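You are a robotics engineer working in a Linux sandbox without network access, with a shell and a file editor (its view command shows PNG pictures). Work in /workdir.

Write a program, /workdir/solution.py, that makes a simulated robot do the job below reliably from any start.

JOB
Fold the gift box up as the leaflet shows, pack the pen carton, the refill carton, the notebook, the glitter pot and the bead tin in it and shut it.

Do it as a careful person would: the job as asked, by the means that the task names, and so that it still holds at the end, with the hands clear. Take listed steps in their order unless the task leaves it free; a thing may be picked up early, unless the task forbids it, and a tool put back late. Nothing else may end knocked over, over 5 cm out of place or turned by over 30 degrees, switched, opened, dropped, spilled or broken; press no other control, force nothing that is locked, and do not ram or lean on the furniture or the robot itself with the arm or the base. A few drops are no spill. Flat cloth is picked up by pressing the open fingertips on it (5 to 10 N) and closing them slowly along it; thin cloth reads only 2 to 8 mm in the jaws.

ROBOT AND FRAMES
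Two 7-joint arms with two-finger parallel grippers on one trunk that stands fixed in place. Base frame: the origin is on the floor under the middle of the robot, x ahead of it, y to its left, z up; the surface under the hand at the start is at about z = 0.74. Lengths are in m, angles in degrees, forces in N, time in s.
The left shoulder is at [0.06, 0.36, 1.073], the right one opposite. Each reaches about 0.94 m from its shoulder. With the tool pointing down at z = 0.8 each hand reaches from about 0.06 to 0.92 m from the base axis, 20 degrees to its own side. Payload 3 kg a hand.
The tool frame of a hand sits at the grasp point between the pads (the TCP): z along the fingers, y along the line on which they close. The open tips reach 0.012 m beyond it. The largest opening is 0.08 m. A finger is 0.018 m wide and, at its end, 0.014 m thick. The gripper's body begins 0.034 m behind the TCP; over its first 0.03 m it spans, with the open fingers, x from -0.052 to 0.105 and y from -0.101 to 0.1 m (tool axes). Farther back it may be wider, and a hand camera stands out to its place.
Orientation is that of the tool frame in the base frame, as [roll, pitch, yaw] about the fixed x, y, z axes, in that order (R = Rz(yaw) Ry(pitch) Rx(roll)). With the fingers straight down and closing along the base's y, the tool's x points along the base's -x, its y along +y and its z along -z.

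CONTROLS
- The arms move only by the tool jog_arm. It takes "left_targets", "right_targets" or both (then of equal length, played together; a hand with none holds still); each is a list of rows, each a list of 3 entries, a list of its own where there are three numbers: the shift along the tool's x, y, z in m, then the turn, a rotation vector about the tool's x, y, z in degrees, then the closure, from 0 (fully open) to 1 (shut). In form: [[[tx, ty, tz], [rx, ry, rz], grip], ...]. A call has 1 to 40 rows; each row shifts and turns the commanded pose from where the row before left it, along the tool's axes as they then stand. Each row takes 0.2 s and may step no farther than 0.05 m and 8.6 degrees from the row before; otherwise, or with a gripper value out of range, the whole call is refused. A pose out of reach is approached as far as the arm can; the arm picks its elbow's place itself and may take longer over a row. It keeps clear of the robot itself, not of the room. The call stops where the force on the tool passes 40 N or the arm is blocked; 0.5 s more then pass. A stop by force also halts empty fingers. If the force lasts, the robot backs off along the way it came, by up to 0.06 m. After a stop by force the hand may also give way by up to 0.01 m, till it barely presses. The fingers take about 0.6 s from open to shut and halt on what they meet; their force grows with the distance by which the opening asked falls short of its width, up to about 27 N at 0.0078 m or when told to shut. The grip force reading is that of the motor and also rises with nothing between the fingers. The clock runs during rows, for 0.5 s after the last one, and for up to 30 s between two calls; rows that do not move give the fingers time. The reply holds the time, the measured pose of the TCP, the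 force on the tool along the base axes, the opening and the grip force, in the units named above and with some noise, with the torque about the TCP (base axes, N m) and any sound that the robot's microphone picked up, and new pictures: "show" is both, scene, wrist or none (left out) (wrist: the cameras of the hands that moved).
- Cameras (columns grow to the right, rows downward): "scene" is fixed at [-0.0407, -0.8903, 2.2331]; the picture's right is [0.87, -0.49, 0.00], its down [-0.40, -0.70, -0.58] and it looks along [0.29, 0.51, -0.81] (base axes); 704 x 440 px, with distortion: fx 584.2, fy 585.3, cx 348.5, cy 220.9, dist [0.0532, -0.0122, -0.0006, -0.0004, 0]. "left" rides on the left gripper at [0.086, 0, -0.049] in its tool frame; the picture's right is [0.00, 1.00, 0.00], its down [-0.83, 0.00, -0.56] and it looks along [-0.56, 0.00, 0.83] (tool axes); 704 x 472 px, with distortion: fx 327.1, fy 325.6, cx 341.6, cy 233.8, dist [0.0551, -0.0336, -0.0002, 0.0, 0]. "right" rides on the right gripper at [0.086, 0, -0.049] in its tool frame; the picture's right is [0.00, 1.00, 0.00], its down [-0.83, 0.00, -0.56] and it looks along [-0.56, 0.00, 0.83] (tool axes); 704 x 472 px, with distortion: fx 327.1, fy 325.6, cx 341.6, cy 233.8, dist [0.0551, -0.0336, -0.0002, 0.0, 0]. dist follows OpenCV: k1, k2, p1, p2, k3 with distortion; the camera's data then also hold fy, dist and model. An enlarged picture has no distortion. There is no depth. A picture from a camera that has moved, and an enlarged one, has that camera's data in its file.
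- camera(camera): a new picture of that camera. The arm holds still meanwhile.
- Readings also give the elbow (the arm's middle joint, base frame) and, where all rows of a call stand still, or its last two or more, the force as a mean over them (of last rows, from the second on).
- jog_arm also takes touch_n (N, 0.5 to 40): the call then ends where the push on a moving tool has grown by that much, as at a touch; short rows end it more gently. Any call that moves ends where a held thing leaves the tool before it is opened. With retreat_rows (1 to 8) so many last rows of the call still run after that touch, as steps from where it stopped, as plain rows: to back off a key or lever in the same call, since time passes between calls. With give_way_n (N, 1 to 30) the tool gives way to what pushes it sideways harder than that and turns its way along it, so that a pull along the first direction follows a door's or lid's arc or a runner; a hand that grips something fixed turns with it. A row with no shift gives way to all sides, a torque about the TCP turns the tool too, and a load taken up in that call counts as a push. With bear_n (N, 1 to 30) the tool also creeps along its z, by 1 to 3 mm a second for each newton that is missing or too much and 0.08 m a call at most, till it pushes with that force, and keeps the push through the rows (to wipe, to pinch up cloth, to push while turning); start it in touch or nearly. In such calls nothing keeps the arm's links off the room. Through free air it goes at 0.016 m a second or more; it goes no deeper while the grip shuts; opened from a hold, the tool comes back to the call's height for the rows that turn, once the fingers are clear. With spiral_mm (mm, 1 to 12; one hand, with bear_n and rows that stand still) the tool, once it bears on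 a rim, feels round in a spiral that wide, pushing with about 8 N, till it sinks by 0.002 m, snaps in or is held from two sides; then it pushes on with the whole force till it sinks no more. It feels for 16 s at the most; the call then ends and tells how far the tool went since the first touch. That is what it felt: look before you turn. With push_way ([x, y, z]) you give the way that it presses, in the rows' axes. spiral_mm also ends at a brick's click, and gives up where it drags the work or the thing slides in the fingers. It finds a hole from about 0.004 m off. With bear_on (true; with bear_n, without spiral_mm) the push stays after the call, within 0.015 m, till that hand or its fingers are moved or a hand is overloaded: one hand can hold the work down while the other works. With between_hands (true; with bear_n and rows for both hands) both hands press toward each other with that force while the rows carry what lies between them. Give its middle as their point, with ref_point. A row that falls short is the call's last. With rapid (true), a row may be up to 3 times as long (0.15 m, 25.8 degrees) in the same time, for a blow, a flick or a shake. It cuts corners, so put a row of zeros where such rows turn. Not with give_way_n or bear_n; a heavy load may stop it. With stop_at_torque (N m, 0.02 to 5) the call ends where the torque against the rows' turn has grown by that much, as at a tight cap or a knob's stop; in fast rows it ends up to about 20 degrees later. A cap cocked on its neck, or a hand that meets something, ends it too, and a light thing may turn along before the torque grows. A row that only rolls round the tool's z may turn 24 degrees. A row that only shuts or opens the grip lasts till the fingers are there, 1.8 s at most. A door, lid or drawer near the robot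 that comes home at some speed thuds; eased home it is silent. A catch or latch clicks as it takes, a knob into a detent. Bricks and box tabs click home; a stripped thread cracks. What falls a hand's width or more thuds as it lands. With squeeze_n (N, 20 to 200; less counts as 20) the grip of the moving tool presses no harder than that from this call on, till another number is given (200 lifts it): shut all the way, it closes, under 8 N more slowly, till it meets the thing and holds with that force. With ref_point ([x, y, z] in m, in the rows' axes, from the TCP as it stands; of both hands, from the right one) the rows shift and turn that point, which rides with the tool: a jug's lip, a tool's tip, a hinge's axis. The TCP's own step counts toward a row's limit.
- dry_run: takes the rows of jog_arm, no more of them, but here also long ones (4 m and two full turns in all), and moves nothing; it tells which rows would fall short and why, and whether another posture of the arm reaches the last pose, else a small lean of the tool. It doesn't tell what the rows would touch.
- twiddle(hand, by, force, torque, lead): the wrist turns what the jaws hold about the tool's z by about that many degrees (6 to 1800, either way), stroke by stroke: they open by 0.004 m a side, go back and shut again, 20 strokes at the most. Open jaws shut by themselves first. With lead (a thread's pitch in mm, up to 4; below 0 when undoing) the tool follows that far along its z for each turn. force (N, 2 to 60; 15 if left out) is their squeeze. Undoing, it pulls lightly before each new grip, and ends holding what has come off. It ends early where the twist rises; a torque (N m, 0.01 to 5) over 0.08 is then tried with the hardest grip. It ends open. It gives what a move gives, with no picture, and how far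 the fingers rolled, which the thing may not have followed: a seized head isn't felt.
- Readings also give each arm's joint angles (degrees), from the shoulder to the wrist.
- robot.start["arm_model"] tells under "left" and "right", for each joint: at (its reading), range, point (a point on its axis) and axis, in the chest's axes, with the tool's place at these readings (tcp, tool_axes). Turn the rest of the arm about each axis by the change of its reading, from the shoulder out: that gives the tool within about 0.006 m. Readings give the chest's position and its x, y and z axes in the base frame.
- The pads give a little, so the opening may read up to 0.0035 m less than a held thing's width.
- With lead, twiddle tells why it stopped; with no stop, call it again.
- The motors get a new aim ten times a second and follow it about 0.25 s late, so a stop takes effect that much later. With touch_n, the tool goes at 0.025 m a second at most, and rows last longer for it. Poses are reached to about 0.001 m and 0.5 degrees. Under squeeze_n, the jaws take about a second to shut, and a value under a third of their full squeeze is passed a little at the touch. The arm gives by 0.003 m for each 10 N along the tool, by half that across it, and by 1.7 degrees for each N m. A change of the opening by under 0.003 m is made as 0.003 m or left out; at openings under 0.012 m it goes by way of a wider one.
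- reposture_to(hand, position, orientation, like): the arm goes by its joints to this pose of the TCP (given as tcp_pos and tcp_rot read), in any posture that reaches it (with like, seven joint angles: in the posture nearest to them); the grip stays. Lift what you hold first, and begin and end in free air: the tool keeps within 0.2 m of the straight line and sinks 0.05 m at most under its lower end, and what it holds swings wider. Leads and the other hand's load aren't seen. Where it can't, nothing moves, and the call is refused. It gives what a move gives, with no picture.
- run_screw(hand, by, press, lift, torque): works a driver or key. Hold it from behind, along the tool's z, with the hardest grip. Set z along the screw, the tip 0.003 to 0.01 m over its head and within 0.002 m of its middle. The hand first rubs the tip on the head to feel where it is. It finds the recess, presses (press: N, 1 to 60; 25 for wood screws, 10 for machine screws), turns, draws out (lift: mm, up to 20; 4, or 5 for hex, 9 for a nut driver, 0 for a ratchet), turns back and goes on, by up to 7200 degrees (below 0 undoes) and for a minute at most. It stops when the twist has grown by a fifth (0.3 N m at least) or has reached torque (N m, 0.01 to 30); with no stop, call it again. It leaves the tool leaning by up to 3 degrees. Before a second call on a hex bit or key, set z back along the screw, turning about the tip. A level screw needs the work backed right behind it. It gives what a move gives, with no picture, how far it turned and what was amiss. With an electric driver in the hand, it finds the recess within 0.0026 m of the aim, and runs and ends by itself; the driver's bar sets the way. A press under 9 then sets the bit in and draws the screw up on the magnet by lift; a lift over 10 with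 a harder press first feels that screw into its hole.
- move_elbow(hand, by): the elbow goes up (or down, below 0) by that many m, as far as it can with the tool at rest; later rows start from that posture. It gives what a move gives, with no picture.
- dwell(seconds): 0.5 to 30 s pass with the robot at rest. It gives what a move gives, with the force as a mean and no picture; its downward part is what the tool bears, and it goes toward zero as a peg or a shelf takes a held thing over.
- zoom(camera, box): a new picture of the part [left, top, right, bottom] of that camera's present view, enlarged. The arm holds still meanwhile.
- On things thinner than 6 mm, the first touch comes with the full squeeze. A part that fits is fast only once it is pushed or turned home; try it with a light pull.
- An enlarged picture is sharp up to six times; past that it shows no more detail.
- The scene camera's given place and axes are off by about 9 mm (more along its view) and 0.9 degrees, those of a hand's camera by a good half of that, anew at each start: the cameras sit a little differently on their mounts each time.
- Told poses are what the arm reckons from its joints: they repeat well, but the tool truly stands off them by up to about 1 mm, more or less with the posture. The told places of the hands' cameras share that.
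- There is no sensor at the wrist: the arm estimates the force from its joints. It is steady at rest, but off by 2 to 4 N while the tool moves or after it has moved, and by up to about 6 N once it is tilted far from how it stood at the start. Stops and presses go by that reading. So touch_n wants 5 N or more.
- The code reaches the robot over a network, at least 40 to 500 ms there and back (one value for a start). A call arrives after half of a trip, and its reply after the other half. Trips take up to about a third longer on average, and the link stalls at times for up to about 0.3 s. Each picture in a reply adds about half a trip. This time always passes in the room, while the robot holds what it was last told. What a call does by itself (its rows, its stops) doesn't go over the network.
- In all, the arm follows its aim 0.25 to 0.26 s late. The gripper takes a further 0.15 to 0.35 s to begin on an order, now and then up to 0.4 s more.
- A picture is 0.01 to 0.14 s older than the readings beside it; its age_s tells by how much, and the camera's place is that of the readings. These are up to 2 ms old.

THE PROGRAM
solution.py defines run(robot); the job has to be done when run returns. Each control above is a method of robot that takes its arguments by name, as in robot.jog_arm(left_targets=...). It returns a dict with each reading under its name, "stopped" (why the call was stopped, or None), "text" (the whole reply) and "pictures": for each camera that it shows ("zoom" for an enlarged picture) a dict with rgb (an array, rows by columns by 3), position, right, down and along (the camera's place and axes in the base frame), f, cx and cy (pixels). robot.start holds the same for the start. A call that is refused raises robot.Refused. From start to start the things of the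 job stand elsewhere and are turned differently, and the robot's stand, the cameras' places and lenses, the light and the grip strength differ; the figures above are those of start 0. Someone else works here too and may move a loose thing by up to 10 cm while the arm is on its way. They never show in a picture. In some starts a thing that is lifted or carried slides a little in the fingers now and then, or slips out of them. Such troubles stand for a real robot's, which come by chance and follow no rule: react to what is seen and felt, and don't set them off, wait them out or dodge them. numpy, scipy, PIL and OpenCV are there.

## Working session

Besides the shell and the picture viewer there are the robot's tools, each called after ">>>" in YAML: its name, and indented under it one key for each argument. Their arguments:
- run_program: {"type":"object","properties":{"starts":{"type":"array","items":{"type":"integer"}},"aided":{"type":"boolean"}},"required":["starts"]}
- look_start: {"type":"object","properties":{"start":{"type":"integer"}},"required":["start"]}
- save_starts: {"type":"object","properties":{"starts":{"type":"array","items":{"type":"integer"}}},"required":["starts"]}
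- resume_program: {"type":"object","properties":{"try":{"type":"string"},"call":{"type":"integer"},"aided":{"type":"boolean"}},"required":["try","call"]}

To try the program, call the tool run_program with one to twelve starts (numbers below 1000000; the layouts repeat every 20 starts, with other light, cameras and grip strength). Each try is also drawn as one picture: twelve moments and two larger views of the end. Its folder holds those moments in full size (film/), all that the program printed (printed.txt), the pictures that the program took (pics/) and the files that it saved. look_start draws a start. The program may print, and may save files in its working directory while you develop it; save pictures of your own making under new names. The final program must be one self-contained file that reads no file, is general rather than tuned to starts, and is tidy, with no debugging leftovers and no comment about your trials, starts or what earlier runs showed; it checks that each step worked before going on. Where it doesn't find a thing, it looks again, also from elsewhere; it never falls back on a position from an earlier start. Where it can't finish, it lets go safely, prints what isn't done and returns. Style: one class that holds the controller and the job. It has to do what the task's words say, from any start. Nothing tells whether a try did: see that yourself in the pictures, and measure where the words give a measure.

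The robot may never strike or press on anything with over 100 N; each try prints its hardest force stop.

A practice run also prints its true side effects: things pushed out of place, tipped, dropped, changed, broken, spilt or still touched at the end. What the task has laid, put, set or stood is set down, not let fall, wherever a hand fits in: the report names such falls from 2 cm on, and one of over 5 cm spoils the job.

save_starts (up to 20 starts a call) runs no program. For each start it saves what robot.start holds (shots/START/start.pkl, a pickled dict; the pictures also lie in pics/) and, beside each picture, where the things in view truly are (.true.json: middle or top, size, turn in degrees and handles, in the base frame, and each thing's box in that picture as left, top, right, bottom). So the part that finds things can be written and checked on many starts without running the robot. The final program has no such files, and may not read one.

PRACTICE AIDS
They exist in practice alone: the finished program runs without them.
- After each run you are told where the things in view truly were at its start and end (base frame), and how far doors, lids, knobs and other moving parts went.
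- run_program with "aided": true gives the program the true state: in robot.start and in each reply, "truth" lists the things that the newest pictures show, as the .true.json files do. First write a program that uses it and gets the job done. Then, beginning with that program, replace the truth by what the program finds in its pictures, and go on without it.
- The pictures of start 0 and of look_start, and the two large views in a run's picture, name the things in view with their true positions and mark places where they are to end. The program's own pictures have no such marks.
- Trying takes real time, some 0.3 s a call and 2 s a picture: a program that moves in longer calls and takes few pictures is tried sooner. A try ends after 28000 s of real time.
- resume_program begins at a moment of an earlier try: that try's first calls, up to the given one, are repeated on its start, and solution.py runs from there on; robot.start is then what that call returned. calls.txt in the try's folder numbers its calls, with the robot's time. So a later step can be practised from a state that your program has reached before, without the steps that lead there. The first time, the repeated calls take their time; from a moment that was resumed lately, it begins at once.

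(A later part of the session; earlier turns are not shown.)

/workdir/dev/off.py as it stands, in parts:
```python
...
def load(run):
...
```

```bash
cd /workdir; for s in 41 47 49 59; do echo == $s; cut -c1-230 runs/087_start$s/log.txt | head -14; done; echo; cat runs/087_start54/log.txt | cut -c1-220
```

```text
== 41
find the card 0 0 rt 0
  room [97.5 76.2 68.5] box [ 477.2 -153.2   -0.3] [-0.8 -0.2 -0.3] edge 216.0 board [430. 218.   6.] leaf [ 620. -206.   -3.] foot 145 [10.  10.   9.8  9.9  9.9  9.9  9.9  9.9]
fold the near side 19 57 rt 189
  look 22 d1.4 [-0.1  1.  -0.3] 281 0.80  
  look 28 d0.9 [-0.9  0.8 -0.3] 78 0.62  
  look 37 d1.7 [-1.3  0.6  0.3] 123 0.71 {'ns': (11, 12), 'nfe': (0, 0), 'nbe': (1, 0)} 
  look 41 d1.0 [-1.2  0.1  0.4] 131 0.88  
  ! 48 ['left hand out of reach, approached as far as the arm can: row 8 (row 8: the arm would meet the other arm; short by 0.012 m and 0.0 degrees)']
FAILED fold the near side 48 a pose of the left hand is out of reach
  back off 48
  ! 49 ['left hand out of reach, approached as far as the arm can: row 1 (row 1: the arm would meet the other arm; short by 0.014 m and 0.0 degrees)']
^^
  File "solution.py", line 1282, in run
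    while steps and self.attempt(*steps[0]):
== 47
find the card 0 0 rt 0
  room [83.  75.6 83.7] box [ 591.  -208.8   -8. ] [ 0.   0.2 -0. ] edge 316.0 board [528. 266.  50.] leaf [ 752. -108.   -6.] foot 150 [10.   9.9  9.9 10.   9.8  9.9  9.8  9.6]
fold the near side 19 58 rt 170
  look 22 d1.1 [ 0.4  1.  -0.2] 300 0.82  
  look 28 d0.8 [ 0.6  0.3 -0.3] 78 0.64  
  look 37 d2.1 [ 0.6 -0.6 -0.7] 134 0.69 {'ns': (-1, 0), 'nfe': (-2, 0), 'nbe': (1, 0)} 
  look 40 d0.4 [ 0.8 -0.6 -0.8] 77 0.64  
  look 49 d1.8 [ 0.5 -0.3 -0.2] 130 0.70 {'ns': (13, 13), 'nfe': (-1, 0), 'nbe': (0, 0)} 
  look 53 d1.4 [ 1.2 -0.5 -0.1] 106 0.95  
  look 62 d1.0 [ 1.2 -0.7 -0. ] 105 1.00 {'ns': (85, 85), 'nfe': (-9, -12), 'nbe': (0, -12)} 
  ! 63 ['left hand out of reach, approached as far as the arm can: row 1 (row 1: the arm would meet the other arm; short by 0.011 m and 0.0 degrees)']
FAILED fold the near side 63 a pose of the left hand is out of reach
  back off 63
  ! 64 ['left hand out of reach, approached as far as the arm can: row 1 (row 1: the arm would meet the other arm; short by 0.012 m and 0.0 degrees)']
== 49
find the card 0 0 rt 0
  room [91.4 82.7 85.6] box [522.8 -37.7  21.4] [-0.2  0.3  0.4] edge 316.0 board [468. 334. 178.] leaf [744.  -6.  18.] foot 220 [10.  10.   9.8  9.9  9.9  9.9 10.   9.9]
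fold the near side 19 57 rt 154
  look 22 d0.8 [-0.2  1.1  0.4] 286 0.81  
  look 28 d0.5 [-0.6  0.8  0.4] 82 0.62  
  look 37 d2.9 [-1.1  1.  -0.3] 131 0.69 {'ns': (12, 12), 'nfe': (0, 0), 'nbe': (0, 0)} 
  look 41 d1.7 [-0.8  0.  -0.2] 136 0.90  
  look 50 d1.2 [-1.   0.2  0. ] 125 0.99 {'ns': (83, 84), 'nfe': (-8, -10), 'nbe': (0, -10)} 
  ! 51 ['left hand out of reach, approached as far as the arm can: row 1 (row 1: the arm would meet the other arm; short by 0.017 m and 0.0 degrees)']
FAILED fold the near side 51 a pose of the left hand is out of reach
  back off 51
  ! 52 ['left hand out of reach, approached as far as the arm can: row 1 (row 1: the arm would meet the other arm; short by 0.015 m and 0.0 degrees)']
^^
  File "solution.py", line 1282, in run
== 59
find the card 0 0 rt 0
  room [88.5 77.5 78.7] box [ 359.8 -163.8    5.9] [-0.2 -0.8 -0.1] edge 218.0 board [540. 182.   8.] leaf [ 606. -300.    6.] foot 231 [10.  10.   9.9 10.   9.8  9.9  9.6  8.9]
fold the near side 19 55 rt 159
  look 22 d0.7 [-0.2 -0.1 -0.2] 269 0.79  
  look 28 d0.5 [ 0.4 -0.3 -0.3] 79 0.59  
  look 37 d1.8 [-0.8 -0.9  0.4] 115 0.65 {'ns': (14, 14), 'nfe': (-1, 0), 'nbe': (0, 0)} 
  look 41 d0.5 [-0.2 -1.3  0.4] 114 0.73  
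  ! 42 ['right hand out of reach, approached as far as the arm can: row 2 (row 2: the arm would meet the other arm; short by 0.003 m and 0.0 degrees)']
FAILED fold the near side 42 a pose of the right hand is out of reach
  back off 42
  ! 43 ['left hand out of reach, approached as far as the arm can: row 1 (row 1: the arm would meet the other arm; short by 0.013 m and 0.0 degrees)']
^^
  File "solution.py", line 1282, in run
    while steps and self.attempt(*steps[0]):

find the card 0 0 rt 0
  room [81.2 69.8 96.5] box [ 665.7 -145.    -9.3] [-0.3  1.  -0.3] edge 416.0 board [706. 250.   0.] leaf [876. -92. -14.] foot 191 [10.   9.9  9.8  9.9 10.   9.9  9.8  9.9]
fold the near side 19 58 rt 181
  look 22 d1.3 [ 0.1  2.1 -0.3] 253 0.75  
  look 28 d0.4 [-0.3  1.9 -0.3] 82 0.59  
  look 37 d2.2 [-0.3  1.4  0.2] 138 0.73 {'ns': (0, 0), 'nfe': (-2, 0), 'nbe': (0, 0)} 
  look 40 d0.2 [-0.3  1.4  0.2] 81 0.59  
  look 49 d2.9 [-0.9  1.5 -0.4] 130 0.72 {'ns': (13, 12), 'nfe': (0, 0), 'nbe': (0, 0)} 
  look 53 d1.4 [-0.3  1.6 -0.3] 142 0.89  
  look 62 d0.8 [-0.4  1.7  0.5] 126 1.00 {'ns': (87, 85), 'nfe': (-10, -12), 'nbe': (0, -12)} 
fold the far side 63 129 rt 411
  look 68 d2.6 [-1.2  0.1  0.3] 338 0.95  
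  look 75 d0.6 [-0.7  0.4  0.6] 337 0.97  
  place far side [ 666.9 -145.2  -10.5] [20.] -> [557.3 -95.6  -2.4] [0.]
  look 78 d0.6 [-0.1  0.4  0.5] 301 0.98  
  look 84 d0.6 [0.  0.9 0.5] 84 0.86  
  look 93 d2.7 [ 0.5  1.1 -0.1] 124 0.85 {'fs': (-1, 0), 'ffe': (0, 0), 'fbe': (-2, 0)} 
  look 96 d0.9 [ 0.2  1.1 -0.3] 90 0.93  
  look 105 d2.4 [-0.2  1.   0.3] 130 0.94 {'fs': (13, 13), 'ffe': (0, 0), 'fbe': (-1, 0)} 
  look 109 d0.8 [-0.6  1.7  0.3] 168 0.84  
  look 118 d1.8 [ 0.3  1.7 -0. ] 110 0.90 {'fs': (85, 85), 'ffe': (0, -11), 'fbe': (-11, -11)} 
fold the back ears 119 220 rt 674
  look 124 d2.0 [-1.6  0.3  0. ] 360 0.97  
  look 131 d0.6 [-0.7  0.5 -0.3] 353 0.96  
  place tray [553.4 -94.4  -4. ] [5.6] -> [ 533.4 -104.5   -2.3] [0.]
  look 134 d0.7 [-0.   0.6 -0.4] 274 0.98  
  look 148 d0.8 [ 0.1  1.5 -0.4] 140 0.93 {'ns': (84, 77)} {'nbe': 94, 'fbe': 90}
fold the front ears 148 276 rt 828
  look 153 d0.8 [-0.2  1.1 -0.3] 166 0.89  
  look 169 d0.5 [-0.3  1.3 -0.4] 87 0.72 {'ns': (77, 86), 'ffe': (76, 79)} {'nfe': 76}
fold the front wall 169 318 rt 947
  look 173 d0.6 [-0.6  1.  -0.4] 146 0.91  
  look 179 d0.3 [-0.6  1.  -0.3] 58 0.88  
  look 188 d0.6 [-0.5  1.4  0.7] 80 0.92 {'fw': (21, 20), 'wt': (1, 1), 'iw': (2, 1)} 
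  look 194 d0.4 [-0.8  1.3  0.6] 66 0.93 {'fw': (45, 47), 'wt': (2, 1), 'iw': (2, 1)} 
  ! 203 ['heard: click, click']
  look 210 d2.3 [-1.2 -0.5  0.6] 493 0.92 {'fw': (91, 89), 'wt': (83, 83), 'iw': (107, 96)} 
fold the far wing 210 393 rt 1232
  place far wing [ 531.8 -105.4   -2.4] [0.] -> [ 531.8 -105.4   -2.4] [0.]
  look 213 d0.9 [-0.4 -0.3  0.5] 186 0.96  
  look 219 d0.5 [-0.1 -0.1  0.6] 72 0.76  
  look 228 d3.0 [-1.4 -0.8 -0.1] 123 0.83 {'fwing': (11, 12)} 
  look 232 d1.7 [ 0.7 -0.4 -0.5] 173 0.97  
  look 241 d0.6 [-0.7  0.3  0.4] 97 0.93 {'fwing': (91, 91)} 
fold the near wing 241 445 rt 1402
  look 246 d1.1 [-0.9  0.3  0.4] 348 0.93  
  look 253 d1.4 [-1.3  0.7  0.2] 346 0.96  
  place near wing [ 534.3 -105.6   -3.6] [40.] -> [594.8 -16.2  -2.8] [0.]
  look 256 d0.9 [-1.9  0.4  0.3] 185 0.98  
  look 262 d0.2 [-1.9  0.2  0.4] 68 0.84  
  look 271 d2.0 [ 0.6 -1.4 -0.2] 115 0.91 {'nwing': (9, 11)} 
  look 275 d1.8 [-0.5 -0.1 -0. ] 157 0.97  
  look 284 d1.6 [0.5 0.1 0.4] 84 0.98 {'nwing': (90, 90)} 
fold the flap 284 515 rt 1620
  look 288 d0.8 [-0.2  0.2  0.5] 123 0.98  
  look 294 d0.5 [-0.1 -0.3  0.5] 55 0.96  
  look 303 d0.2 [-0.2 -0.3  0.4] 56 0.97 {'flap': (12, 12)} 
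  look 309 d0.6 [-1.2  0.2  0.5] 55 0.68 {'flap': (67, 67)} 
raise the lid 309 560 rt 1768
  place lid [592.9 -15.8  -1.5] [0.] -> [592.9 -15.8  -1.5] [0.]
  look 313 d1.2 [-0.7  1.2  0.5] 112 0.73  
  look 330 d1.5 [-0.5  1.   0.3] 255 0.79 {'lid': (9, 11), 'flap': (67, 67), 'nwing': (90, 90), 'fwing': (91, 91)} {'bw': 38}
pack the pen carton 330 611 rt 1939
  item 332 pen  r 190 fl 18 1.89 [  3.2 264.8] [-0.6  0.6] 0 0 0 w80.0
  item 332 refi r 190 fl 18 0.98 [176.6 347.6] [118.1  88.4] 0 0 0 w80.0
  item 332 note r 190 fl 18 1.45 [154.5 222.2] [-0.6  1.6] 0 0 0 w80.0
  item 332 glit r 190 fl 18 1.16 [125.9 313.7] [-1.5  1. ] 0 0 0 w80.0
  item 332 bead r 190 fl 18 1.45 [200.9 316.4] [-1.5  0.5] 0 0 0 w80.0
  item 334 pen  r 60 fl 18 1.75 [  3.5 266.7] [-0.2  2.5] 0 0 0 w54.0
  look 340 d1.7 [-0.9 -0.5  0.5] 99 0.55  
  item 340 pen  r 30 fl 63 0.68 [-43.8   0.8] [1.3 3.5] 2 1 0 w23.1
  item 345 pen  r 60 fl 3 1.78 [-45.6  -3.6] [-0.6  0.2] 0 0 0 w54.0
  item 350 pen  r 60 fl 3 1.69 [-65.9  -3.5] [0.1 0.8] 0 0 0 w54.0
pack the refill carton 350 650 rt 2036
  item 352 refi r 60 fl 18 0.80 [242.5 297.3] [181.5  35.2] -1 0 0 w51.0
  item 354 refi r 190 fl 18 0.94 [ 61.8 258.2] [-0.2  1. ] 0 0 0 w80.0
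  item 356 refi r 190 fl 18 0.99 [177.8 348.5] [118.1  88.1] 0 0 0 w80.0
  item 358 refi r 60 fl 18 0.81 [242.5 297.1] [181.5  35. ] -1 0 0 w52.1
  item 360 refi r 190 fl 18 0.78 [183.  352.8] [123.5  92.2] -1 0 0 w80.0
  item 362 refi r 190 fl 18 0.99 [177.8 348.7] [118.1  88.4] 0 0 0 w80.0
  item 364 refi r 60 fl 18 0.76 [242.3 296.6] [181.2  34.5] -2 0 0 w52.1
  item 366 refi r 190 fl 18 0.95 [ 61.  258.5] [-1.   1.2] 0 0 0 w80.0
  item 368 refi r 190 fl 18 1.00 [177.8 348.5] [118.1  88.1] 0 0 0 w80.0
  item 370 refi r 60 fl 18 0.77 [242.5 297.8] [181.5  35.8] -1 0 0 w52.1
  item 372 refi r 190 fl 18 0.94 [ 61.8 258. ] [-0.2  0.8] 0 0 0 w80.0
  item 374 refi r 190 fl 18 1.00 [177.8 348.5] [118.1  88.1] 0 0 0 w80.0
FAILED pack the refill carton 374 the refill carton is not where it was seen
  back off 374
  item 378 refi r 60 fl 18 0.79 [243.2 301.9] [182.2  39.8] -1 0 0 w52.1
  item 380 refi r 190 fl 18 0.93 [ 61.3 258.5] [-0.8  1.2] 0 0 0 w80.0
  item 382 refi r 190 fl 18 1.01 [177.8 348.5] [118.1  88.1] 0 0 0 w80.0
  item 384 refi r 60 fl 18 0.80 [243.2 299.1] [182.2  37. ] -1 0 0 w52.1
  item 386 refi r 190 fl 18 0.93 [ 61.8 257.5] [-0.2  0.2] 0 0 0 w80.0
  item 388 refi r 190 fl 18 0.99 [177.8 348.7] [118.1  88.4] 0 0 0 w80.0
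  item 390 refi r 60 fl 18 0.79 [242.6 295.1] [181.5  33. ] -2 0 0 w52.1
  item 392 refi r 190 fl 18 0.93 [ 61.8 258.5] [-0.2  1.2] -1 0 0 w80.0
  item 394 refi r 190 fl 18 0.99 [177.8 348.5] [118.1  88.1] 0 0 0 w80.0
  item 396 refi r 60 fl 18 0.79 [243.3 297.1] [182.2  35. ] -1 0 0 w52.1
  item 398 refi r 190 fl 18 0.95 [ 61.3 258. ] [-0.8  0.8] 0 0 0 w80.0
  item 400 refi r 190 fl 18 0.99 [177.8 348.5] [118.1  88.1] 0 0 0 w80.0
FAILED pack the refill carton 400 the refill carton is not where it was seen
  back off 400
  item 404 refi r 60 fl 18 0.82 [242.6 295.3] [181.5  33.2] -1 0 0 w52.1
  item 406 refi r 190 fl 18 0.95 [ 61.8 258.2] [-0.2  1. ] 0 0 0 w80.0
  item 408 refi r 60 fl 18 1.24 [ 62.2 257.9] [0.1 0.6] 0 0 0 w52.1
  look 414 d0.6 [-0.4 -0.7  0.4] 157 0.72  
  item 414 refi r 30 fl 63 1.14 [48.1  3.3] [-0.2  5.3] -1 2 0 w21.0
  item 419 refi r 60 fl 3 1.85 [48.3 -5.2] [-0.2  1.7] 0 0 0 w51.9
  item 424 refi r 60 fl 3 1.83 [65.6 -5.6] [-0.9  1.8] 0 0 0 w51.9
pack the notebook 424 811 rt 2394
  item 426 note r 60 fl 18 1.75 [154.5 224.1] [-1.8  2. ] 0 0 0 w79.8
  look 432 d1.2 [0.2 0.3 0.4] 170 0.63  
  item 432 note r 30 fl 63 1.15 [ -1.2 -36.7] [-1.1  0.7] 0 0 0 w53.3
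  item 437 note r 60 fl 3 1.71 [ -0.5 -35.9] [-1.3  1.4] 0 0 0 w80.0
pack the glitter pot 437 834 rt 2452
  item 439 glit r 60 fl 18 1.90 [126.2 315. ] [-2.   1.8] 0 0 0 w65.1
  look 445 d1.3 [0.  1.6 0.4] 200 0.75  
  item 445 glit r 30 fl 63 0.49 [-23.3  35.6] [-2.2  1.9] 0 0 0 w34.7
  item 450 glit r 60 fl 3 1.60 [-23.8  36.8] [-1.6  2. ] 0 0 0 w64.7
pack the bead tin 450 856 rt 2508
  item 452 bead r 60 fl 18 1.44 [201.1 316.4] [-2.   1.2] 0 0 0 w70.6
  look 458 d0.5 [-0.3  1.9  0.4] 160 0.67  
  item 458 bead r 30 fl 63 1.02 [24.9 35.8] [-3.4  1.1] 0 0 0 w40.5
  item 463 bead r 60 fl 3 1.38 [26.7 37.5] [-1.5  2.7] 0 0 0 w71.4
shut the lid 463 879 rt 2562
  look 466 d2.2 [0.  4.1 0.3] 313 0.85 {'lid': (11, 11), 'flap': (67, 67), 'nwing': (90, 90), 'fwing': (91, 91)} {'bw': 35}
  elbow 472 [0.2969, 0.465, 1.2707] [ -39.   43.   54.  126.   16.   23. -100.]
  elbow 473 [0.2969, 0.465, 1.2707] [ -39.   43.   54.  126.   16.   23. -100.]
  elbow 477 [0.2973, 0.463, 1.272] [ -38.   43.   54.  126.   16.   23. -101.]
  elbow 478 [0.2973, 0.463, 1.272] [ -38.   43.   54.  126.   16.   23. -101.]
  elbow 480 [0.297, 0.464, 1.272] [ -38.   43.   54.  126.   16.   23. -101.]
  elbow 481 [0.2971, 0.4631, 1.272] [ -38.   43.   54.  126.   16.   23. -101.]
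  look 485 d4.1 [-0.7 -0.1  0.2] 608 0.93 {'flap': (88, 86)} {'lid': 87, 'nwing': 90, 'fwing': 91}
FAILED shut the lid 485 the lid does not stay down
  back off 485
  look 490 d0.8 [-0.4  0.6  0.1] 684 0.95 {'bw': (94, 87), 'flap': (86, 86)} {'lid': 85, 'nwing': 90, 'fwing': 91}
  ! 494 ['stopped in row 3 (right hand): the force on the tool passed its limit at 52 N (the readings are from after the stop); the commanded pose is now the measured one']
FAILED shut the lid 494 stopped in row 3 (right hand): the force on the tool passed its limit at 52 N (the readings are from after the stop); the commanded pose is now the measured one
  back off 494
  look 499 d7.9 [0.1 1.7 0.5] 491 0.89 {'lid': (81, 94), 'flap': (86, 85), 'nwing': (90, 89), 'fwing': (91, 90)} {'bw': 99}
  ! 502 ['stopped in row 9 (right hand): the force on the tool passed its limit at 57 N (the readings are from after the stop) (hand on the other arm); the commanded pose is now th']
FAILED shut the lid 502 stopped in row 9 (right hand): the force on the tool passed its limit at 57 N (the readings are from after the stop) (hand on the other arm); the commanded pose is now the measured one
  back off 502
  back off 504
end 269 MB 506 959 rt 2793
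```

```bash
cd /workdir; cat dev/mock.py dev/kin.py; ls runs/087_start41 runs/087_start41/film; tail -8 runs/087_start41/calls.txt | cut -c1-300
```

```text
exec(open('/workdir/dev/off.py').read())
class Robot:
    class Refused(Exception): pass
    def __init__(s):
        s.start=pickle.load(open('/workdir/shots/8/start.pkl','rb')); s.t=0; s.n=0; s.S={k:v for k,v in s.start.items() if k!='pictures'}; s.obj=None
        s.P={h:(vec(*s.S[h+'_tcp_pos']),Rotation.from_euler('xyz',s.S[h+'_tcp_rot'],degrees=True).as_matrix()) for h in HANDS}
    def rep(s): s.n+=1; s.t+=.2; return dict(s.S,stopped=None,text='click',time_s=s.t)
    def jog_arm(s,left_targets=None,right_targets=None,**o):
        for h,rows in(('left',left_targets),('right',right_targets)):
            if not rows: continue
            assert len(rows)<=40; p,R=s.P[h]; json.dumps(rows)
            for a,b,g in rows:
                assert np.linalg.norm(a)<=.05+1e-9 and np.linalg.norm(b)<=8.6 and 0<=g<=1,(a,b,g); p=p+R@a; R=R@turn(b)
            s.P[h]=p,R; s.S[h+'_tcp_pos']=list(p); s.S[h+'_tcp_rot']=list(Rotation.from_matrix(R).as_euler('xyz',degrees=True))
            z=(p+R@vec(0,0,.012))[2]*1000-740; s.S[h+'_wrist_force']=[0,0,30*(z<3)]; s.S[h+'_width']=max(.08*(1-g),s.obj or .003); n=len(rows)
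        s.t+=.2*n+.5; return s.rep()
    def dwell(s,seconds): s.t+=seconds; return s.rep()
class M(GiftBox):
    def view(s,h): s.robot.rep()
    def fit(s,*a,**k): pass
    def agreement(s,*a): return 100,1
    def seek_box(s,*a): s.box=vec(529,-111,-16)
    def find_room(s,v): s.table_edge=268; s.board=vec(434,322,68); s.leaflet=vec(740,-30,-12)
    def gauge(s,v,n,a,b): s.angle[n]={'flap':67,'front wall':47 if b==60 else 89.5,'back wall':37,'lid':91}.get(n,90) if b>50 else 15
    def find_item(s,n,v,m,r,f,y=None):
        if r==190: return 2,vec(440,220+50*list(ITEMS).index(n),-22)
        return 2,vec(*m)
    def pick(s,n): s.robot.obj=ITEMS[n][0][1]/1000; super().pick(n)
    def attempt(s,t,step):
        t0=s.robot.t; r=super().attempt(t,step); print(t,s.robot.n,round(s.robot.t-t0),end=' | '); return r
r=Robot(); M(r).run(); print(r.t)
def fk(m,q):
    P=np.array(m['point']); A=np.array(m['axis']); A/=np.linalg.norm(A,axis=1)[:,None]; t=np.array(m['tcp']); T=np.array(m['tool'])
    for i in range(7):
        R=Rot.from_rotvec(A[i]*np.radians(q[i]-m['at'][i])).as_matrix()
        P[i+1:]=(P[i+1:]-P[i])@R.T+P[i]; A[i+1:]=A[i+1:]@R.T; t=R@(t-P[i])+P[i]; T=R@T
    return t+V(0,0,1.073),T,np.vstack([np.cross(A,t-P).T,A.T]),P+V(0,0,1.073)
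def ik(m,p,R,q3=0,q7=None):
    lo,hi=np.array(m['range']).T; best=None
    for s7 in ((-150,-50,50,150) if q7 is None else (q7,)):
        q=np.array(m['at'],float); q[2]=q3; q[6]=np.clip(s7,lo[6],hi[6]); q[1]=30; q[3]=90; q[5]=60
        for k in range(60):
            t,T,J,P=fk(m,q); e=np.r_[p-t,Rot.from_matrix(R@T.T).as_rotvec()*0.3]; J[3:]*=0.3; J[:,2]=0
            if np.linalg.norm(e)<2e-4: break
            dq=np.degrees(J.T@np.linalg.solve(J@J.T+1e-3*np.eye(6),e)); q=np.clip(q+dq*min(1,20/abs(dq).max()),lo+2,hi-2)
        c=(round(np.linalg.norm(e),3),-min(q[6]-lo[6],hi[6]-q[6]))
        if best is None or c<best[0]: best=(c,q)
    return best[1],best[0][0]
runs/087_start41:
calls.txt
dev.pkl
film
film.png
log.txt
pics
printed.txt
solution.py

runs/087_start41/film:
00_0s.png
01_17s.png
02_31s.png
03_38s.png
04_44s.png
05_57s.png
06_68s.png
07_74s.png
08_79s.png
09_84s.png
10_100s.png
11_102s.png
42 83.8 s jog_arm
43 85.6 s jog_arm
44 86.4 s jog_arm
45 88.2 s jog_arm
46 93.9 s jog_arm
47 99.5 s dwell
48 101.7 s jog_arm
49 102.5 s jog_arm
```

```bash
cd /workdir; for s in 40 48 52; do echo == $s; grep -A14 'fold the front ears' runs/087_start$s/log.txt | cut -c1-250 | head -18; ls runs/087_start$s/film | tr '\n' ' '; done; cat dev/off.py; cat tmp/mont.py
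```

```text
== 40
fold the front ears 113 210 rt 668
  look 118 d0.7 [ 0.9  0.5 -0.3] 147 0.84  
  look 134 d1.3 [ 0.1 -0.1 -0.5] 88 0.81 {'ns': (78, 85), 'ffe': (78, 79)} {'nfe': 76}
fold the front wall 134 251 rt 787
  look 138 d0.4 [ 0.8  0.9 -0.4] 135 0.91  
  look 144 d1.0 [ 0.1  1.6 -0.4] 52 0.91  
  look 153 d0.8 [1.4 2.3 0.7] 74 0.95 {'fw': (20, 21), 'wt': (1, 1), 'iw': (2, 1)} 
  look 159 d0.5 [1.2 2.4 0.5] 73 0.95 {'fw': (46, 46), 'wt': (2, 1), 'iw': (2, 1)} 
  ! 168 ['heard: click, click', 'stopped in row 11 (left hand): the force on the tool passed its limit at 41 N (the readings are from after the stop); the commanded pose is now the measured one']
FAILED fold the front wall 168 stopped in row 11 (left hand): the force on the tool passed its limit at 41 N (the readings are from after the stop); the commanded pose is now the measured one
  back off 168
  look 173 d7.5 [  0.5 -22.8  -0.6] 16 0.15 {'fw': (46, 90), 'wt': (1, 66), 'iw': (1, 114), 'bw': (0, 11), 'nfe': (78, 90), 'nbe': (89, 76), 'fs': (80, 90), 'ffe': (79, 90), 'fbe': (89, 75)} 
  ! 175 ['stopped in row 7 (right hand): the force on the tool passed its limit at 46 N (the readings are from after the stop); the commanded pose is now the measured one']
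FAILED fold the front wall 175 stopped in row 7 (right hand): the force on the tool passed its limit at 46 N (the readings are from after the stop); the commanded pose is now the measured one
  back off 175
00_0s.png 01_30s.png 02_55s.png 03_73s.png 04_94s.png 05_114s.png 06_144s.png 07_173s.png 08_206s.png 09_245s.png 10_289s.png 11_330s.png == 48
fold the front ears 125 220 rt 682
  look 130 d1.6 [-0.3  0.5  0.4] 163 0.93  
  look 146 d0.8 [-0.3 -0.1  0.3] 84 0.83 {'ns': (78, 84), 'nfe': (76, 78)} {'ffe': 76}
fold the front wall 146 260 rt 789
  look 150 d0.7 [-0.1  0.2  0.4] 136 0.93  
  look 156 d0.7 [-0.7 -0.1  0.4] 58 0.98  
  look 165 d1.2 [0.9 0.1 0.4] 75 0.94 {'fw': (20, 20), 'wt': (1, 1), 'iw': (2, 1)} 
  look 171 d0.3 [0.6 0.1 0.3] 64 0.96 {'fw': (46, 46), 'wt': (1, 1), 'iw': (2, 1)} 
  ! 180 ['stopped in row 11 (left hand): the force on the tool passed its limit at 44 N (the readings are from after the stop); the commanded pose is now the measured one']
FAILED fold the front wall 180 stopped in row 11 (left hand): the force on the tool passed its limit at 44 N (the readings are from after the stop); the commanded pose is now the measured one
  back off 180
  look 185 d41.1 [17.  20.5 -0.1] 33 0.22 {'fw': (46, 90), 'wt': (1, 59), 'iw': (1, 121), 'bw': (0, 11), 'ns': (80, 90), 'nfe': (78, 90), 'nbe': (89, 79), 'ffe': (78, 90), 'fbe': (89, 77)} 
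  look 188 d4.9 [ 4.5 -0.6 -0.4] 55 0.40 {'wt': (59, 50), 'fs': (80, 90)} 
  ! 189 ['right hand out of reach, approached as far as the arm can: row 1 (row 1: the arm would meet the other arm; short by 0.004 m and 0.0 degrees)']
FAILED fold the front wall 189 a pose of the right hand is out of reach
00_0s.png 01_29s.png 02_54s.png 03_76s.png 04_92s.png 05_115s.png 06_136s.png 07_160s.png 08_197s.png 09_251s.png 10_296s.png 11_335s.png == 52
fold the front ears 126 242 rt 799
  look 131 d1.3 [ 0.1 -0.3 -0.4] 177 0.96  
  look 147 d1.5 [ 1.1 -0.8 -0.2] 92 0.77 {'nfe': (78, 79), 'fs': (77, 85)} {'ffe': 78}
fold the front wall 147 287 rt 928
  look 151 d1.8 [ 0.7 -0.8 -0.5] 155 0.93  
  look 157 d0.4 [ 0.4 -1.  -0.5] 34 0.87  
  look 166 d0.6 [ 0.1 -0.4 -0.6] 72 0.94 {'fw': (20, 20), 'wt': (1, 1), 'iw': (2, 1)} 
  look 172 d0.8 [-0.2 -0.7 -0.7] 41 0.51 {'fw': (50, 47), 'wt': (1, 1), 'iw': (1, 1)} 
  ! 179 ['stopped in row 3 (left hand): the held thing left the tool; the commanded pose is now the measured one']
FAILED fold the front wall 179 stopped in row 3 (left hand): the held thing left the tool; the commanded pose is now the measured one
  back off 179
  ! 180 ['stopped in row 6 (left hand): the held thing left the tool; the commanded pose is now the measured one']
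self.attempt(*steps[0]):
                    ~~~~~~~~~~~~^^^^^^^^^^^
  File "solution.py", line 1356, in attempt
00_0s.png 01_33s.png 02_58s.png 03_76s.png 04_94s.png 05_116s.png 06_146s.png 07_175s.png 08_208s.png 09_251s.png 10_299s.png 11_344s.png import json,glob,sys,time
from PIL import Image
import os,pickle
src=''.join(open(f).read() for f in sorted(glob.glob('/workdir/src/*.py')))+'''
class G(GiftBox):
    def __init__(s): s.mount={h:np.zeros(6) for h in HANDS}; s.angle={n:0. for n in PANELS}; s.held=None
'''
exec(src); np.set_printoptions(precision=2,suppress=True,linewidth=200)
def pic(f,width=80):
    k=json.load(open(f.replace('.png','.json'))); k['rgb']=np.array(Image.open(f).convert('RGB'))
    A=np.array([k['right'],k['down'],k['along']]).T; C=np.array([[0,1,0],[-.827,0,-.562],[-.562,0,.827]]).T; R=A@C.T
    return G.develop('left' if 'left' in f.split('/')[-1] else 'right',k,(1000*np.array(k['position'])-TABLE*UP-R@vec(86,0,-49),R),width,(vec(0,0,5000),np.eye(3)))
def draw(g,v,cuts=False,k=1):
    im=cv2.resize(v.picture['rgb'],None,fx=k,fy=k,interpolation=cv2.INTER_CUBIC); e=g.outline(v,cuts=cuts); sh,w=g.snap(e,1.5)
    for p,q in zip(e.uv,w): cv2.circle(im,tuple(int(x) for x in np.round((p+.5)*k-.5)),1,(0,160,0) if q>.4 else (0,0,255),-1)
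    return im
def sheet(ims,cols,f='/workdir/tmp/m.png',k=1):
    ims=ims+[ims[0]*0]*(-len(ims)%cols); im=np.vstack([np.hstack(ims[i:i+cols]) for i in range(0,len(ims),cols)])
    Image.fromarray(cv2.resize(im,None,fx=k,fy=k,interpolation=cv2.INTER_AREA)).save(f)
def load(run):
    d=glob.glob(f'/workdir/runs/{run}')[0]; D=pickle.load(open(d+'/dev.pkl','rb'))
    P=[(f,json.load(open(f))) for f in sorted(glob.glob(d+'/pics/*.json')) if 'true' not in f and ('left' in f or 'right' in f)]
    i=0
    for r in D['log']:
        r['files']=[]
        for pos,hand,pose,w in r['views']:
            j=[k for k in range(i,len(P)) if hand in P[k][0].split('/')[-1] and np.abs(np.subtract(P[k][1]['position'],pos)).max()<2e-5]
            j=j[0]; r['files'].append(P[j][0]); i=j+1
    return D
def views(r):
    out=[]
    for i,(f,(pos,hand,pose,w)) in enumerate(zip(r['files'],r['views'])):
        k=json.load(open(f)); k['rgb']=np.array(Image.open(f.replace('.json','.png')).convert('RGB')); out.append(G.develop(hand,k,pose,w,r['views'][1-i][2]))
    return out
def at_rec(r,after=False):
    g=G(); g.mount=dict(r['mount']); g.held=r['held']; g.box=r['box' if after else 'box0'].copy(); g.angle=dict(r['angle' if after else 'angle0']); return g
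def show(run,ns,k=0.62,cuts=False,cols=4):
    D=load(run); ims=[]
    for r in D['log']:
        if r['n'] in ns:
            for v in views(r):
                im=draw(at_rec(r,True),v,cuts); cv2.putText(im,str(r['n'])+v.hand[0],(5,25),0,.9,(255,255,0),2); ims.append(im)
    sheet(ims,cols,k=k)
import sys
from PIL import Image, ImageDraw
def mont(files,out,cols=2,scale=1.0,labels=None):
    ims=[Image.open(f).convert('RGB') if isinstance(f,str) else f for f in files]
    ims=[i.resize((int(i.width*scale),int(i.height*scale)),Image.LANCZOS) for i in ims]
    w=max(i.width for i in ims);h=max(i.height for i in ims)
    rows=(len(ims)+cols-1)//cols
    M=Image.new('RGB',(w*cols,h*rows))
    for k,i in enumerate(ims):
        M.paste(i,((k%cols)*w,(k//cols)*h))
        ImageDraw.Draw(M).text(((k%cols)*w+4,(k//cols)*h+4),labels[k] if labels else str(files[k])[-30:],fill=(255,255,0))
    M.save(out)
if __name__=='__main__':
    mont(sys.argv[4:],sys.argv[1],int(sys.argv[2]),float(sys.argv[3]))
```

```bash
cd /workdir; grep -l click runs/*/printed.txt | tr '\n' ' '; f=$(grep -l click runs/0[5-8]*/printed.txt | tail -1); echo $f; grep -B22 -A8 -m1 click $f | cut -c1-210; sed -n 160,182p runs/087_start52/calls.txt | tr '\n' ';'
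```

```text
runs/064_start8/printed.txt runs/064_start8/printed.txt
 | 18 [89.9, 71.2, 108.9] [-2.9 20.8] [-2.5  0.4] 0.0092 16.3 []
 | 14 [89.9, 71.2, 108.9] [-2.9 20.8] [-0.9  9.5] 0.0092 16.5 []
 | 10 [89.7, 77.3, 103.0] [-2.8 20.1] [-0.2 16.8] 0.0094 17.1 []
 | 6 [89.7, 81.1, 99.3] [-2.8 18.2] [-0.2 20. ] 0.0094 17.5 ['heard: click, click']
 | 2 [89.7, 81.1, 99.3] [-2.8 14. ] [ 0.9 21.5] 0.0094 16.4 []
 | -2 [89.8, 81.5, 99.0] [-2.9 10.6] [ 1.3 21.3] 0.0092 16.6 []
 | open [89.5, 81.0, 98.0] [-3.  7.] [-0.   0.3] 0.0302 0.1 []
 | up [89.5, 81.0, 98.0] [-2.9 71.3] [0.3 0.6] 0.0302 0.0 []
nger_force: 0.1
right_joint angles: [13.5, 27.5, 6.4, 139.3, -12.2, 13.8, -40.6]
right_elbow: [0.27, -0.3001, 1.3161]
left joints allow a turn about the tool's z of: [260.0, -130.0]
160 304.2 s jog_arm;161 306.6 s jog_arm;162 308.2 s jog_arm;163 312.5 s jog_arm;164 315.3 s jog_arm;165 315.5 s camera;166 315.8 s camera;167 318.1 s jog_arm;168 321.2 s jog_arm;169 325.8 s dwell;170 327.9 s jog_arm;171 328.0 s camera;172 328.3 s camera;173 330.2 s jog_arm;174 331.9 s jog_arm;175 334.5 s jog_arm;176 336.8 s jog_arm;177 338.2 s jog_arm;178 340.7 s jog_arm;179 342.5 s jog_arm;180 344.2 s jog_arm;
```

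```bash
cd /workdir; python3 tmp/mont.py tmp/m.png 2 0.9 runs/087_start52/film/11_344s.png runs/087_start40/film/11_330s.png $(ls runs/087_start48/pics/*left.png | tail -2) 
```

```text
(no output)
```

View /workdir/tmp/m.png

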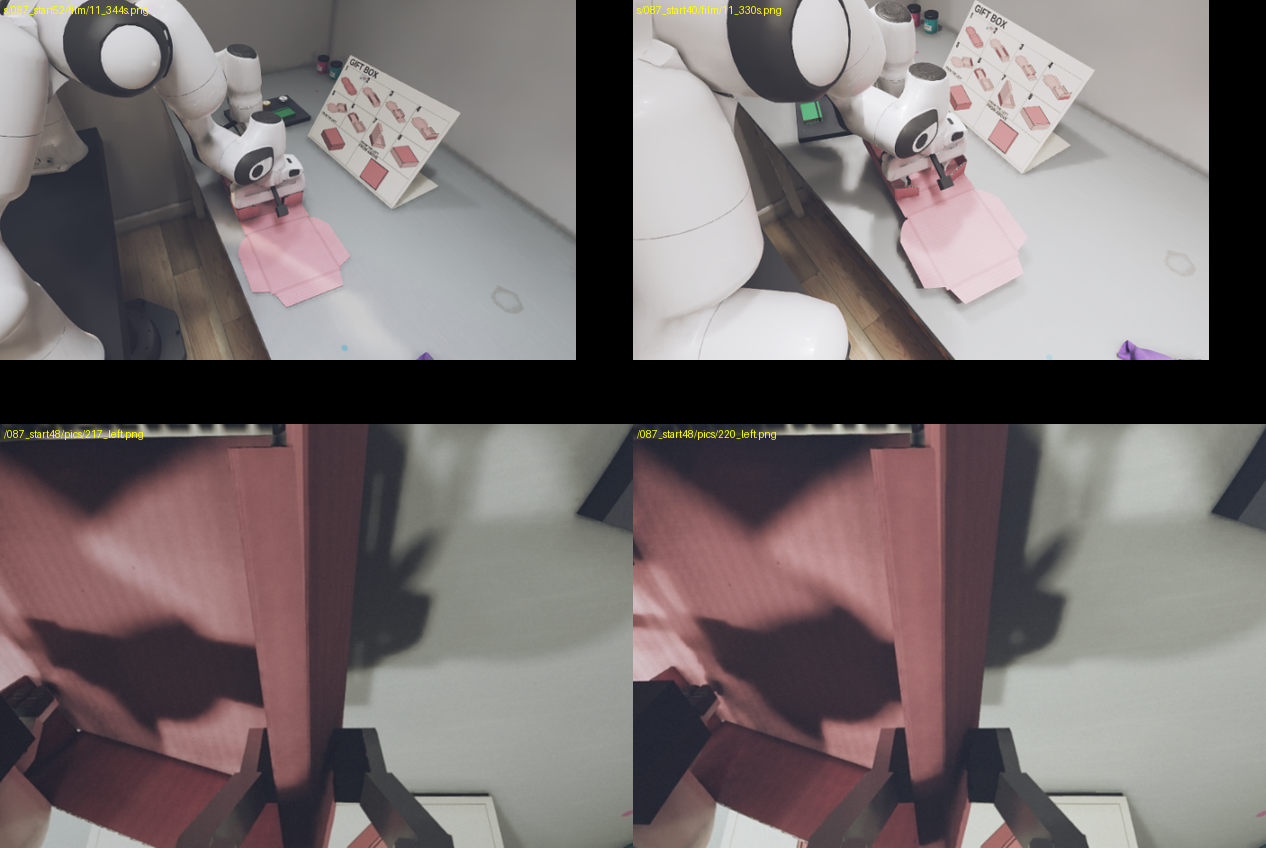

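```bash
cd /workdir; grep '|' runs/064_start8/printed.txt | cut -c1-150 | tail -40; tail -30 runs/064_start8/solution.py | cut -c1-200; grep -h 'gift box.*wall' runs/087_start48/printed.txt | head; python3 - <<'E'
import pickle
for s in (40,48,52,54):
    D=pickle.load(open(f'/workdir/runs/087_start{s}/dev.pkl','rb'))
    print(s,{k[9:]:round(v['now']) for k,v in D['T'].items() if 'now' in v and 'gift' in k})
E
```

```text
 | 18 [89.9, 71.2, 108.9] [-2.9 20.8] [-2.5  0.4] 0.0092 16.3 []
 | 14 [89.9, 71.2, 108.9] [-2.9 20.8] [-0.9  9.5] 0.0092 16.5 []
 | 10 [89.7, 77.3, 103.0] [-2.8 20.1] [-0.2 16.8] 0.0094 17.1 []
 | 6 [89.7, 81.1, 99.3] [-2.8 18.2] [-0.2 20. ] 0.0094 17.5 ['heard: click, click']
 | 2 [89.7, 81.1, 99.3] [-2.8 14. ] [ 0.9 21.5] 0.0094 16.4 []
 | -2 [89.8, 81.5, 99.0] [-2.9 10.6] [ 1.3 21.3] 0.0092 16.6 []
 | open [89.5, 81.0, 98.0] [-3.  7.] [-0.   0.3] 0.0302 0.1 []
 | up [89.5, 81.0, 98.0] [-2.9 71.3] [0.3 0.6] 0.0302 0.0 []
        print(' |',tag,fw(d),A.uz(0).round(1),A.f(F0),d.last[h+'_width'],snd(r))
        if r['stopped']: raise Quit
    E=chain(th0,0,45.3); travel(d,h,C((E[0]+9,E[1]-12)),z=0.80); F0=force(d,h)
    up=[C(chain(t,(t-th0)/5,45.3)+V(3,-12)) for t in np.arange(th0,56,6)]+[C(chain(*q),(-2,0)) for q in((62,14,32),(70,14,31),(78,14,30),(85,14,30))]
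    mv(up,'up',v=0.08); d.note(d.r.dwell(seconds=4)); d.n+=1
    mv([C(chain(t,4,32)) for t in(75,65,55,47)]+[C((85,80))],'free',v=0.08)
    t0=ang(d,'front wall')
    T=lambda uz,lean,F=None:A(uz,F,w=w,y=-(w/2+7),lean=lean)
    mv([T((85,100),20),T(chain(t0,2.6,53,0),28)],'over',v=0.08)
    mv([T(chain(t0,2.6,45.3,0),28),T(chain(t0+2,8,45.3,0),28,-9*U(55))],'on',v=0.02)
    mv([T(chain(t,r,45.3,0),l,-f*U(90-a)) for t,r,l,f,a in((t0+4,13,28,9,34),(60,20,27,8,33),(65,30,23,7,26),(70,40,19,6,20))],'c',v=0.04)
    mv([T(chain(t,r,45.3),l,-f*U(90-a)) for t,r,l,f,a in((75,50,14,5,14),(80,60,9,5,9),(84,70,4,5,5),(86,80,0,5,2))],'d',v=0.04)
    B=lambda u,z,w,F=None:A((u,z),F,w=w,y=-w/2)
    mv([B(-38,55,w,(0,-6)),B(-37,49,w,(0,-6)),B(-35.5,43,w,(0,-6))],'e',v=0.04)
    w=40; mv([B(-35,42,48,(0,-6))[:2]+(1-w/80,),B(-34.5,41,44,(0,-6))[:2]+(1-w/80,),B(-34,40,w,(0,-6)),B(-33,32,w,(0,-5))],'f',v=0.04)
    M=lambda u,z,w,F=None:A((u,z),F,w=w,y=0)
    mv([M(-10,26,32),M(-7,18,24)],'g',v=0.04)
    mv([M(-4,14,16)]*3,'h')
    mv([M(-3.25,14,4)]*4,'i')
    mv([M(-3.25,14,30)]*3,'j')
    mv([M(-3.25,70,30)],'k')
def main(robot):
    d=Dev(robot,(0.524,-0.111,-18.2)); h='left'; d.grip[h]=1.; d.cam('left'); d.truthframe(); A=Pad(d,h,(0,96.5),(0,1),(-1,0)); F0=0
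    M=lambda u,z,w,F=None:A((u,z),F,w=w,y=0)
    def mv(way,tag,**o):
        r=d.move(**{h:way},show='wrist',**o)
        print(' |',tag,fw(d)[:3],A.uz(0).round(1),A.f(F0),d.last[h+'_width'],d.last[h+'_finger_force'],snd(r))
    for u,z in((-3,18),(-3,14),(-3,10),(-3,6),(-3,2),(-3,-2)): mv([M(u,z,0)]*2,z,v=0.02)
    mv([M(-3,6,0)]+[M(-3,6,30)]*3,'open'); mv([M(-3,70,30)]*3,'up')
    print(d.last['text'][-300:])
40 {'right front ear': 90, 'back wall': 3, 'right back ear': 75, 'right side': 88, 'left back ear': 72, 'lid': 0, 'left side': 88, 'inner wall': 119, 'wall top': 58, 'front wall': 90, 'right lid wing': 0, 'left lid wing': 0, 'lid flap': 0, 'left front ear': 90}
48 {'inner wall': 121, 'back wall': 2, 'right front ear': 90, 'wall top': 56, 'left back ear': 77, 'left side': 89, 'right back ear': 78, 'right side': 90, 'front wall': 90, 'left front ear': 90, 'lid': 0, 'right lid wing': 0, 'left lid wing': 0, 'lid flap': 0}
52 {'right back ear': 88, 'right side': 86, 'right front ear': 84, 'back wall': 0, 'right lid wing': 0, 'inner wall': 27, 'left side': 90, 'left back ear': 89, 'front wall': 50, 'wall top': 53, 'lid': 0, 'left lid wing': 0, 'lid flap': 0, 'left front ear': 84}
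54 {'right side': 90, 'right back ear': 89, 'right front ear': 90, 'inner wall': 96, 'back wall': 87, 'left side': 90, 'left back ear': 89, 'front wall': 89, 'wall top': 84, 'left front ear': 90, 'lid': 94, 'left lid wing': 90, 'right lid wing': 89, 'lid flap': 85}
```

```bash
cd /workdir; for r in 060 061 062 063; do echo == $r; grep '|' runs/${r}_start8/printed.txt | cut -c1-130 | tail -17; sed -n '/^def main/,$p' runs/${r}_start8/solution.py | tail -4 | cut -c1-220; done; python3 - <<'E'
import pickle
D=pickle.load(open(f'/workdir/runs/087_start54/dev.pkl','rb'))
for k in ('gift box','gift box inner wall','gift box wall top','gift box front wall'): print(D['T'][k])
E
```

```text
== 060
 | b [91.1, 9.8, 7.7, 81.2, 81.0, 94.4, 94.3] [26.2 86. ] [ 2.4 -1.3] 0.0473 []
 | c [94.2, 43.7, 11.3, 80.5, 80.0, 122.1, 120.3] [-0.3 72.7] [7.  0.2] 0.0468 []
 | d [94.5, 60.8, 14.5, 80.2, 80.0, 124.9, 119.7] [-6.8 58.4] [ 6.9 12.2] 0.0468 []
 | e [94.3, 57.7, 21.9, 80.2, 80.8, 123.0, 120.2] [-6.7 55.8] [ 1.8 28.9] 0.0475 []
 | f [92.3, 62.7, 20.2, 83.3, 83.3, 111.2, 111.3] [-11.8  55.8] [2.  5.3] 0.036 []
    else: return
    print('n',d.n)
    roll(d,'left',(-1,0),19.5)
    rest(d,'left'); unhold(d,70); rest(d,'right'); d.cam('left'); d.angles()
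== 061
 | up [86.3, 6.6, 5.7, 81.3, None, 88.8, 88.8] [37.7 86.2] [0.4 1.8] 0.0477 []
 | free [47.2, 1.4, 1.4, 81.3, 81.1, None, 79.8] [123.3  80.4] [-0.3  1.1] 0.048 []
 | over [47.1, 1.4, 1.4, 81.3, 81.1, None, 79.8] [99.  67.8] [-1.8  1.6] 0.048 []
 | on [51.3, 1.8, 1.6, 81.0, 80.9, None, 80.1] [87.6 66.3] [2.5 7.1] 0.0477 []
 | c [76.5, 14.6, 13.9, 80.4, None, 86.6, 86.5] [29.2 88. ] [1.3 9.4] 0.0484 []
 | d [84.8, 64.5, 14.5, 82.7, None, 94.1, 94.4] [-13.9  66.9] [-1.7  4.3] 0.0482 []
 | e [81.6, 87.5, 24.7, 90.0, None, 89.9, 89.1] [-13.   42.7] [-5.1  5.9] 0.0489 []
 | f [86.5, 87.4, 42.6, 90.0, None, 89.4, 89.4] [-12.6  31.2] [-0.6  5.1] 0.04 []
 | g [89.4, 97.2, 59.9, 90.0, None, 89.6, 89.6] [-8.1 20.1] [-4.4  4.6] 0.0246 []
 | h [88.7, 96.4, 62.8, 90.0, None, 89.5, 89.5] [-8.5 18.6] [-9.5  9.5] 0.0213 []
 | i [88.7, 93.2, 67.1, 90.0, None, 89.5, 89.5] [-8.2 18.7] [-8.1 10. ] 0.0203 []
 | j [88.0, 87.6, 63.8, 90.0, None, 89.5, 89.5] [-9.  20.4] [-5.   2.3] 0.0304 []
 | k [50.2, 53.0, 36.6, 90.0, None, 87.2, 83.2] [-3.3 69.9] [-1.2  1. ] 0.0298 []
def main(robot):
    d=Dev(robot,(0.526,-0.112,-19)); frame(d)
    roll(d,'left',(-1,0),19.5)
    rest(d,'left'); d.move(right=[place(d,'right',(0,-74,70),tool((0,-1)))],v=0.05); rest(d,'right'); d.cam('left'); d.angles()
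== 062
 | 19 [88.7, 92.4, 68.3] [-7.9 18.8] [-9.1  6.1] 0.0202 20.4 []
 | 21 [88.8, 91.9, 69.0] [-7.7 18.8] [-8.8  4.6] 0.0202 19.5 []
 | 23 [88.6, 88.0, 74.9] [-6.7 19.2] [-7.5 -1.4] 0.019 17.4 []
 | 25 [89.8, 73.3, 96.8] [-4.8 20.6] [-4.7  2.2] 0.0141 21.8 []
 | 27 [90.0, 71.0, 101.3] [-4.3 20.7] [-3.1 -1.8] 0.0132 15.7 []
    d.zoomat('left',d.W((-50,76,3)),0.025); d.zoomat('left',d.W((-80,85,20)),0.04)
    for z in(19,21,23,25,27): mv([M(-8,z,0)]*2,z,v=0.02)
    d.zoomat('left',d.W((-50,76,3)),0.025)
    print(d.last['text'][-600:])
== 063
 | 24 [90.0, 70.2, 109.8] [-2.6 22.9] [-1.3 -4.9] 0.0092 16.2 []
 | 24 [90.0, 70.3, 109.8] [-2.6 22.8] [-1.3 -4.7] 0.0092 16.7 []
 | 26 [90.0, 70.2, 109.9] [-2.7 23.9] [-1.8 -6.4] 0.0092 16.7 []
 | 28 [90.0, 70.0, 110.1] [-2.7 25.5] [-3.6 -7.3] 0.0092 16.3 []
 | 22 [89.9, 71.0, 109.1] [-2.3 21.5] [ 0.  -3.7] 0.0092 16.4 []
 | open [89.7, 69.8, 108.2] [-2.3 21.8] [ 0.6 -0.4] 0.0242 0.1 []
 | down [89.7, 69.7, 108.2] [-2. 13.] [0.8 0.6] 0.0242 0.1 []
 | low [90.0, 69.5, 110.6] [-2.  13.5] [-3.4  0. ] 0.0091 21.9 []
 | open [88.5, 67.2, 97.2] [-2.6 12.9] [-2.8  1.6] 0.0305 0.9 []
 | up [51.8, 51.5, 64.2] [-1.8 71.6] [ 0.3 -0.5] 0.0301 0.1 []
    for u,z in((-4,24),(-3,24),(-3,26),(-3,28),(-3,22)): mv([M(u,z,0)]*2,z,v=0.02)
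    mv([M(-3,21,24)]*3,'open'); mv([M(-3,12,24)]*2,'down'); mv([M(-3,12,0)]*4,'low')
    d.zoomat('left',d.W((-50,86,3)),0.025)
    mv([M(-3,12,30)]*3,'open'); mv([M(-3,70,30)]*3,'up')
{'name': 'gift box', 'centre': [0.6, -0.016, 0.741], 'size': [0.183, 0.193, 0.003], 'yaw': 178.0, 'tilt': 0, 'foot_top_z': [0.74, 0.743]}
{'name': 'gift box inner wall', 'centre': [0.602, 0.073, 0.767], 'handles': [[0.602, 0.073, 0.751]], 'moves': 'turns', 'axis': [1.0, -0.03, 0.0], 'pivot': [0.602, 0.074, 0.79], 'now': 95.6, 'shut_open': [90.0, 0.0]}
{'name': 'gift box wall top', 'centre': [0.602, 0.077, 0.79], 'moves': 'turns', 'axis': [1.0, -0.03, 0.0], 'pivot': [0.602, 0.081, 0.789], 'now': 83.5, 'shut_open': [90.0, 0.0]}
{'name': 'gift box front wall', 'centre': [0.602, 0.08, 0.766], 'moves': 'turns', 'axis': [1.0, -0.03, 0.0], 'pivot': [0.602, 0.08, 0.741], 'now': 89.4, 'shut_open': [90.0, 0.0]}
```

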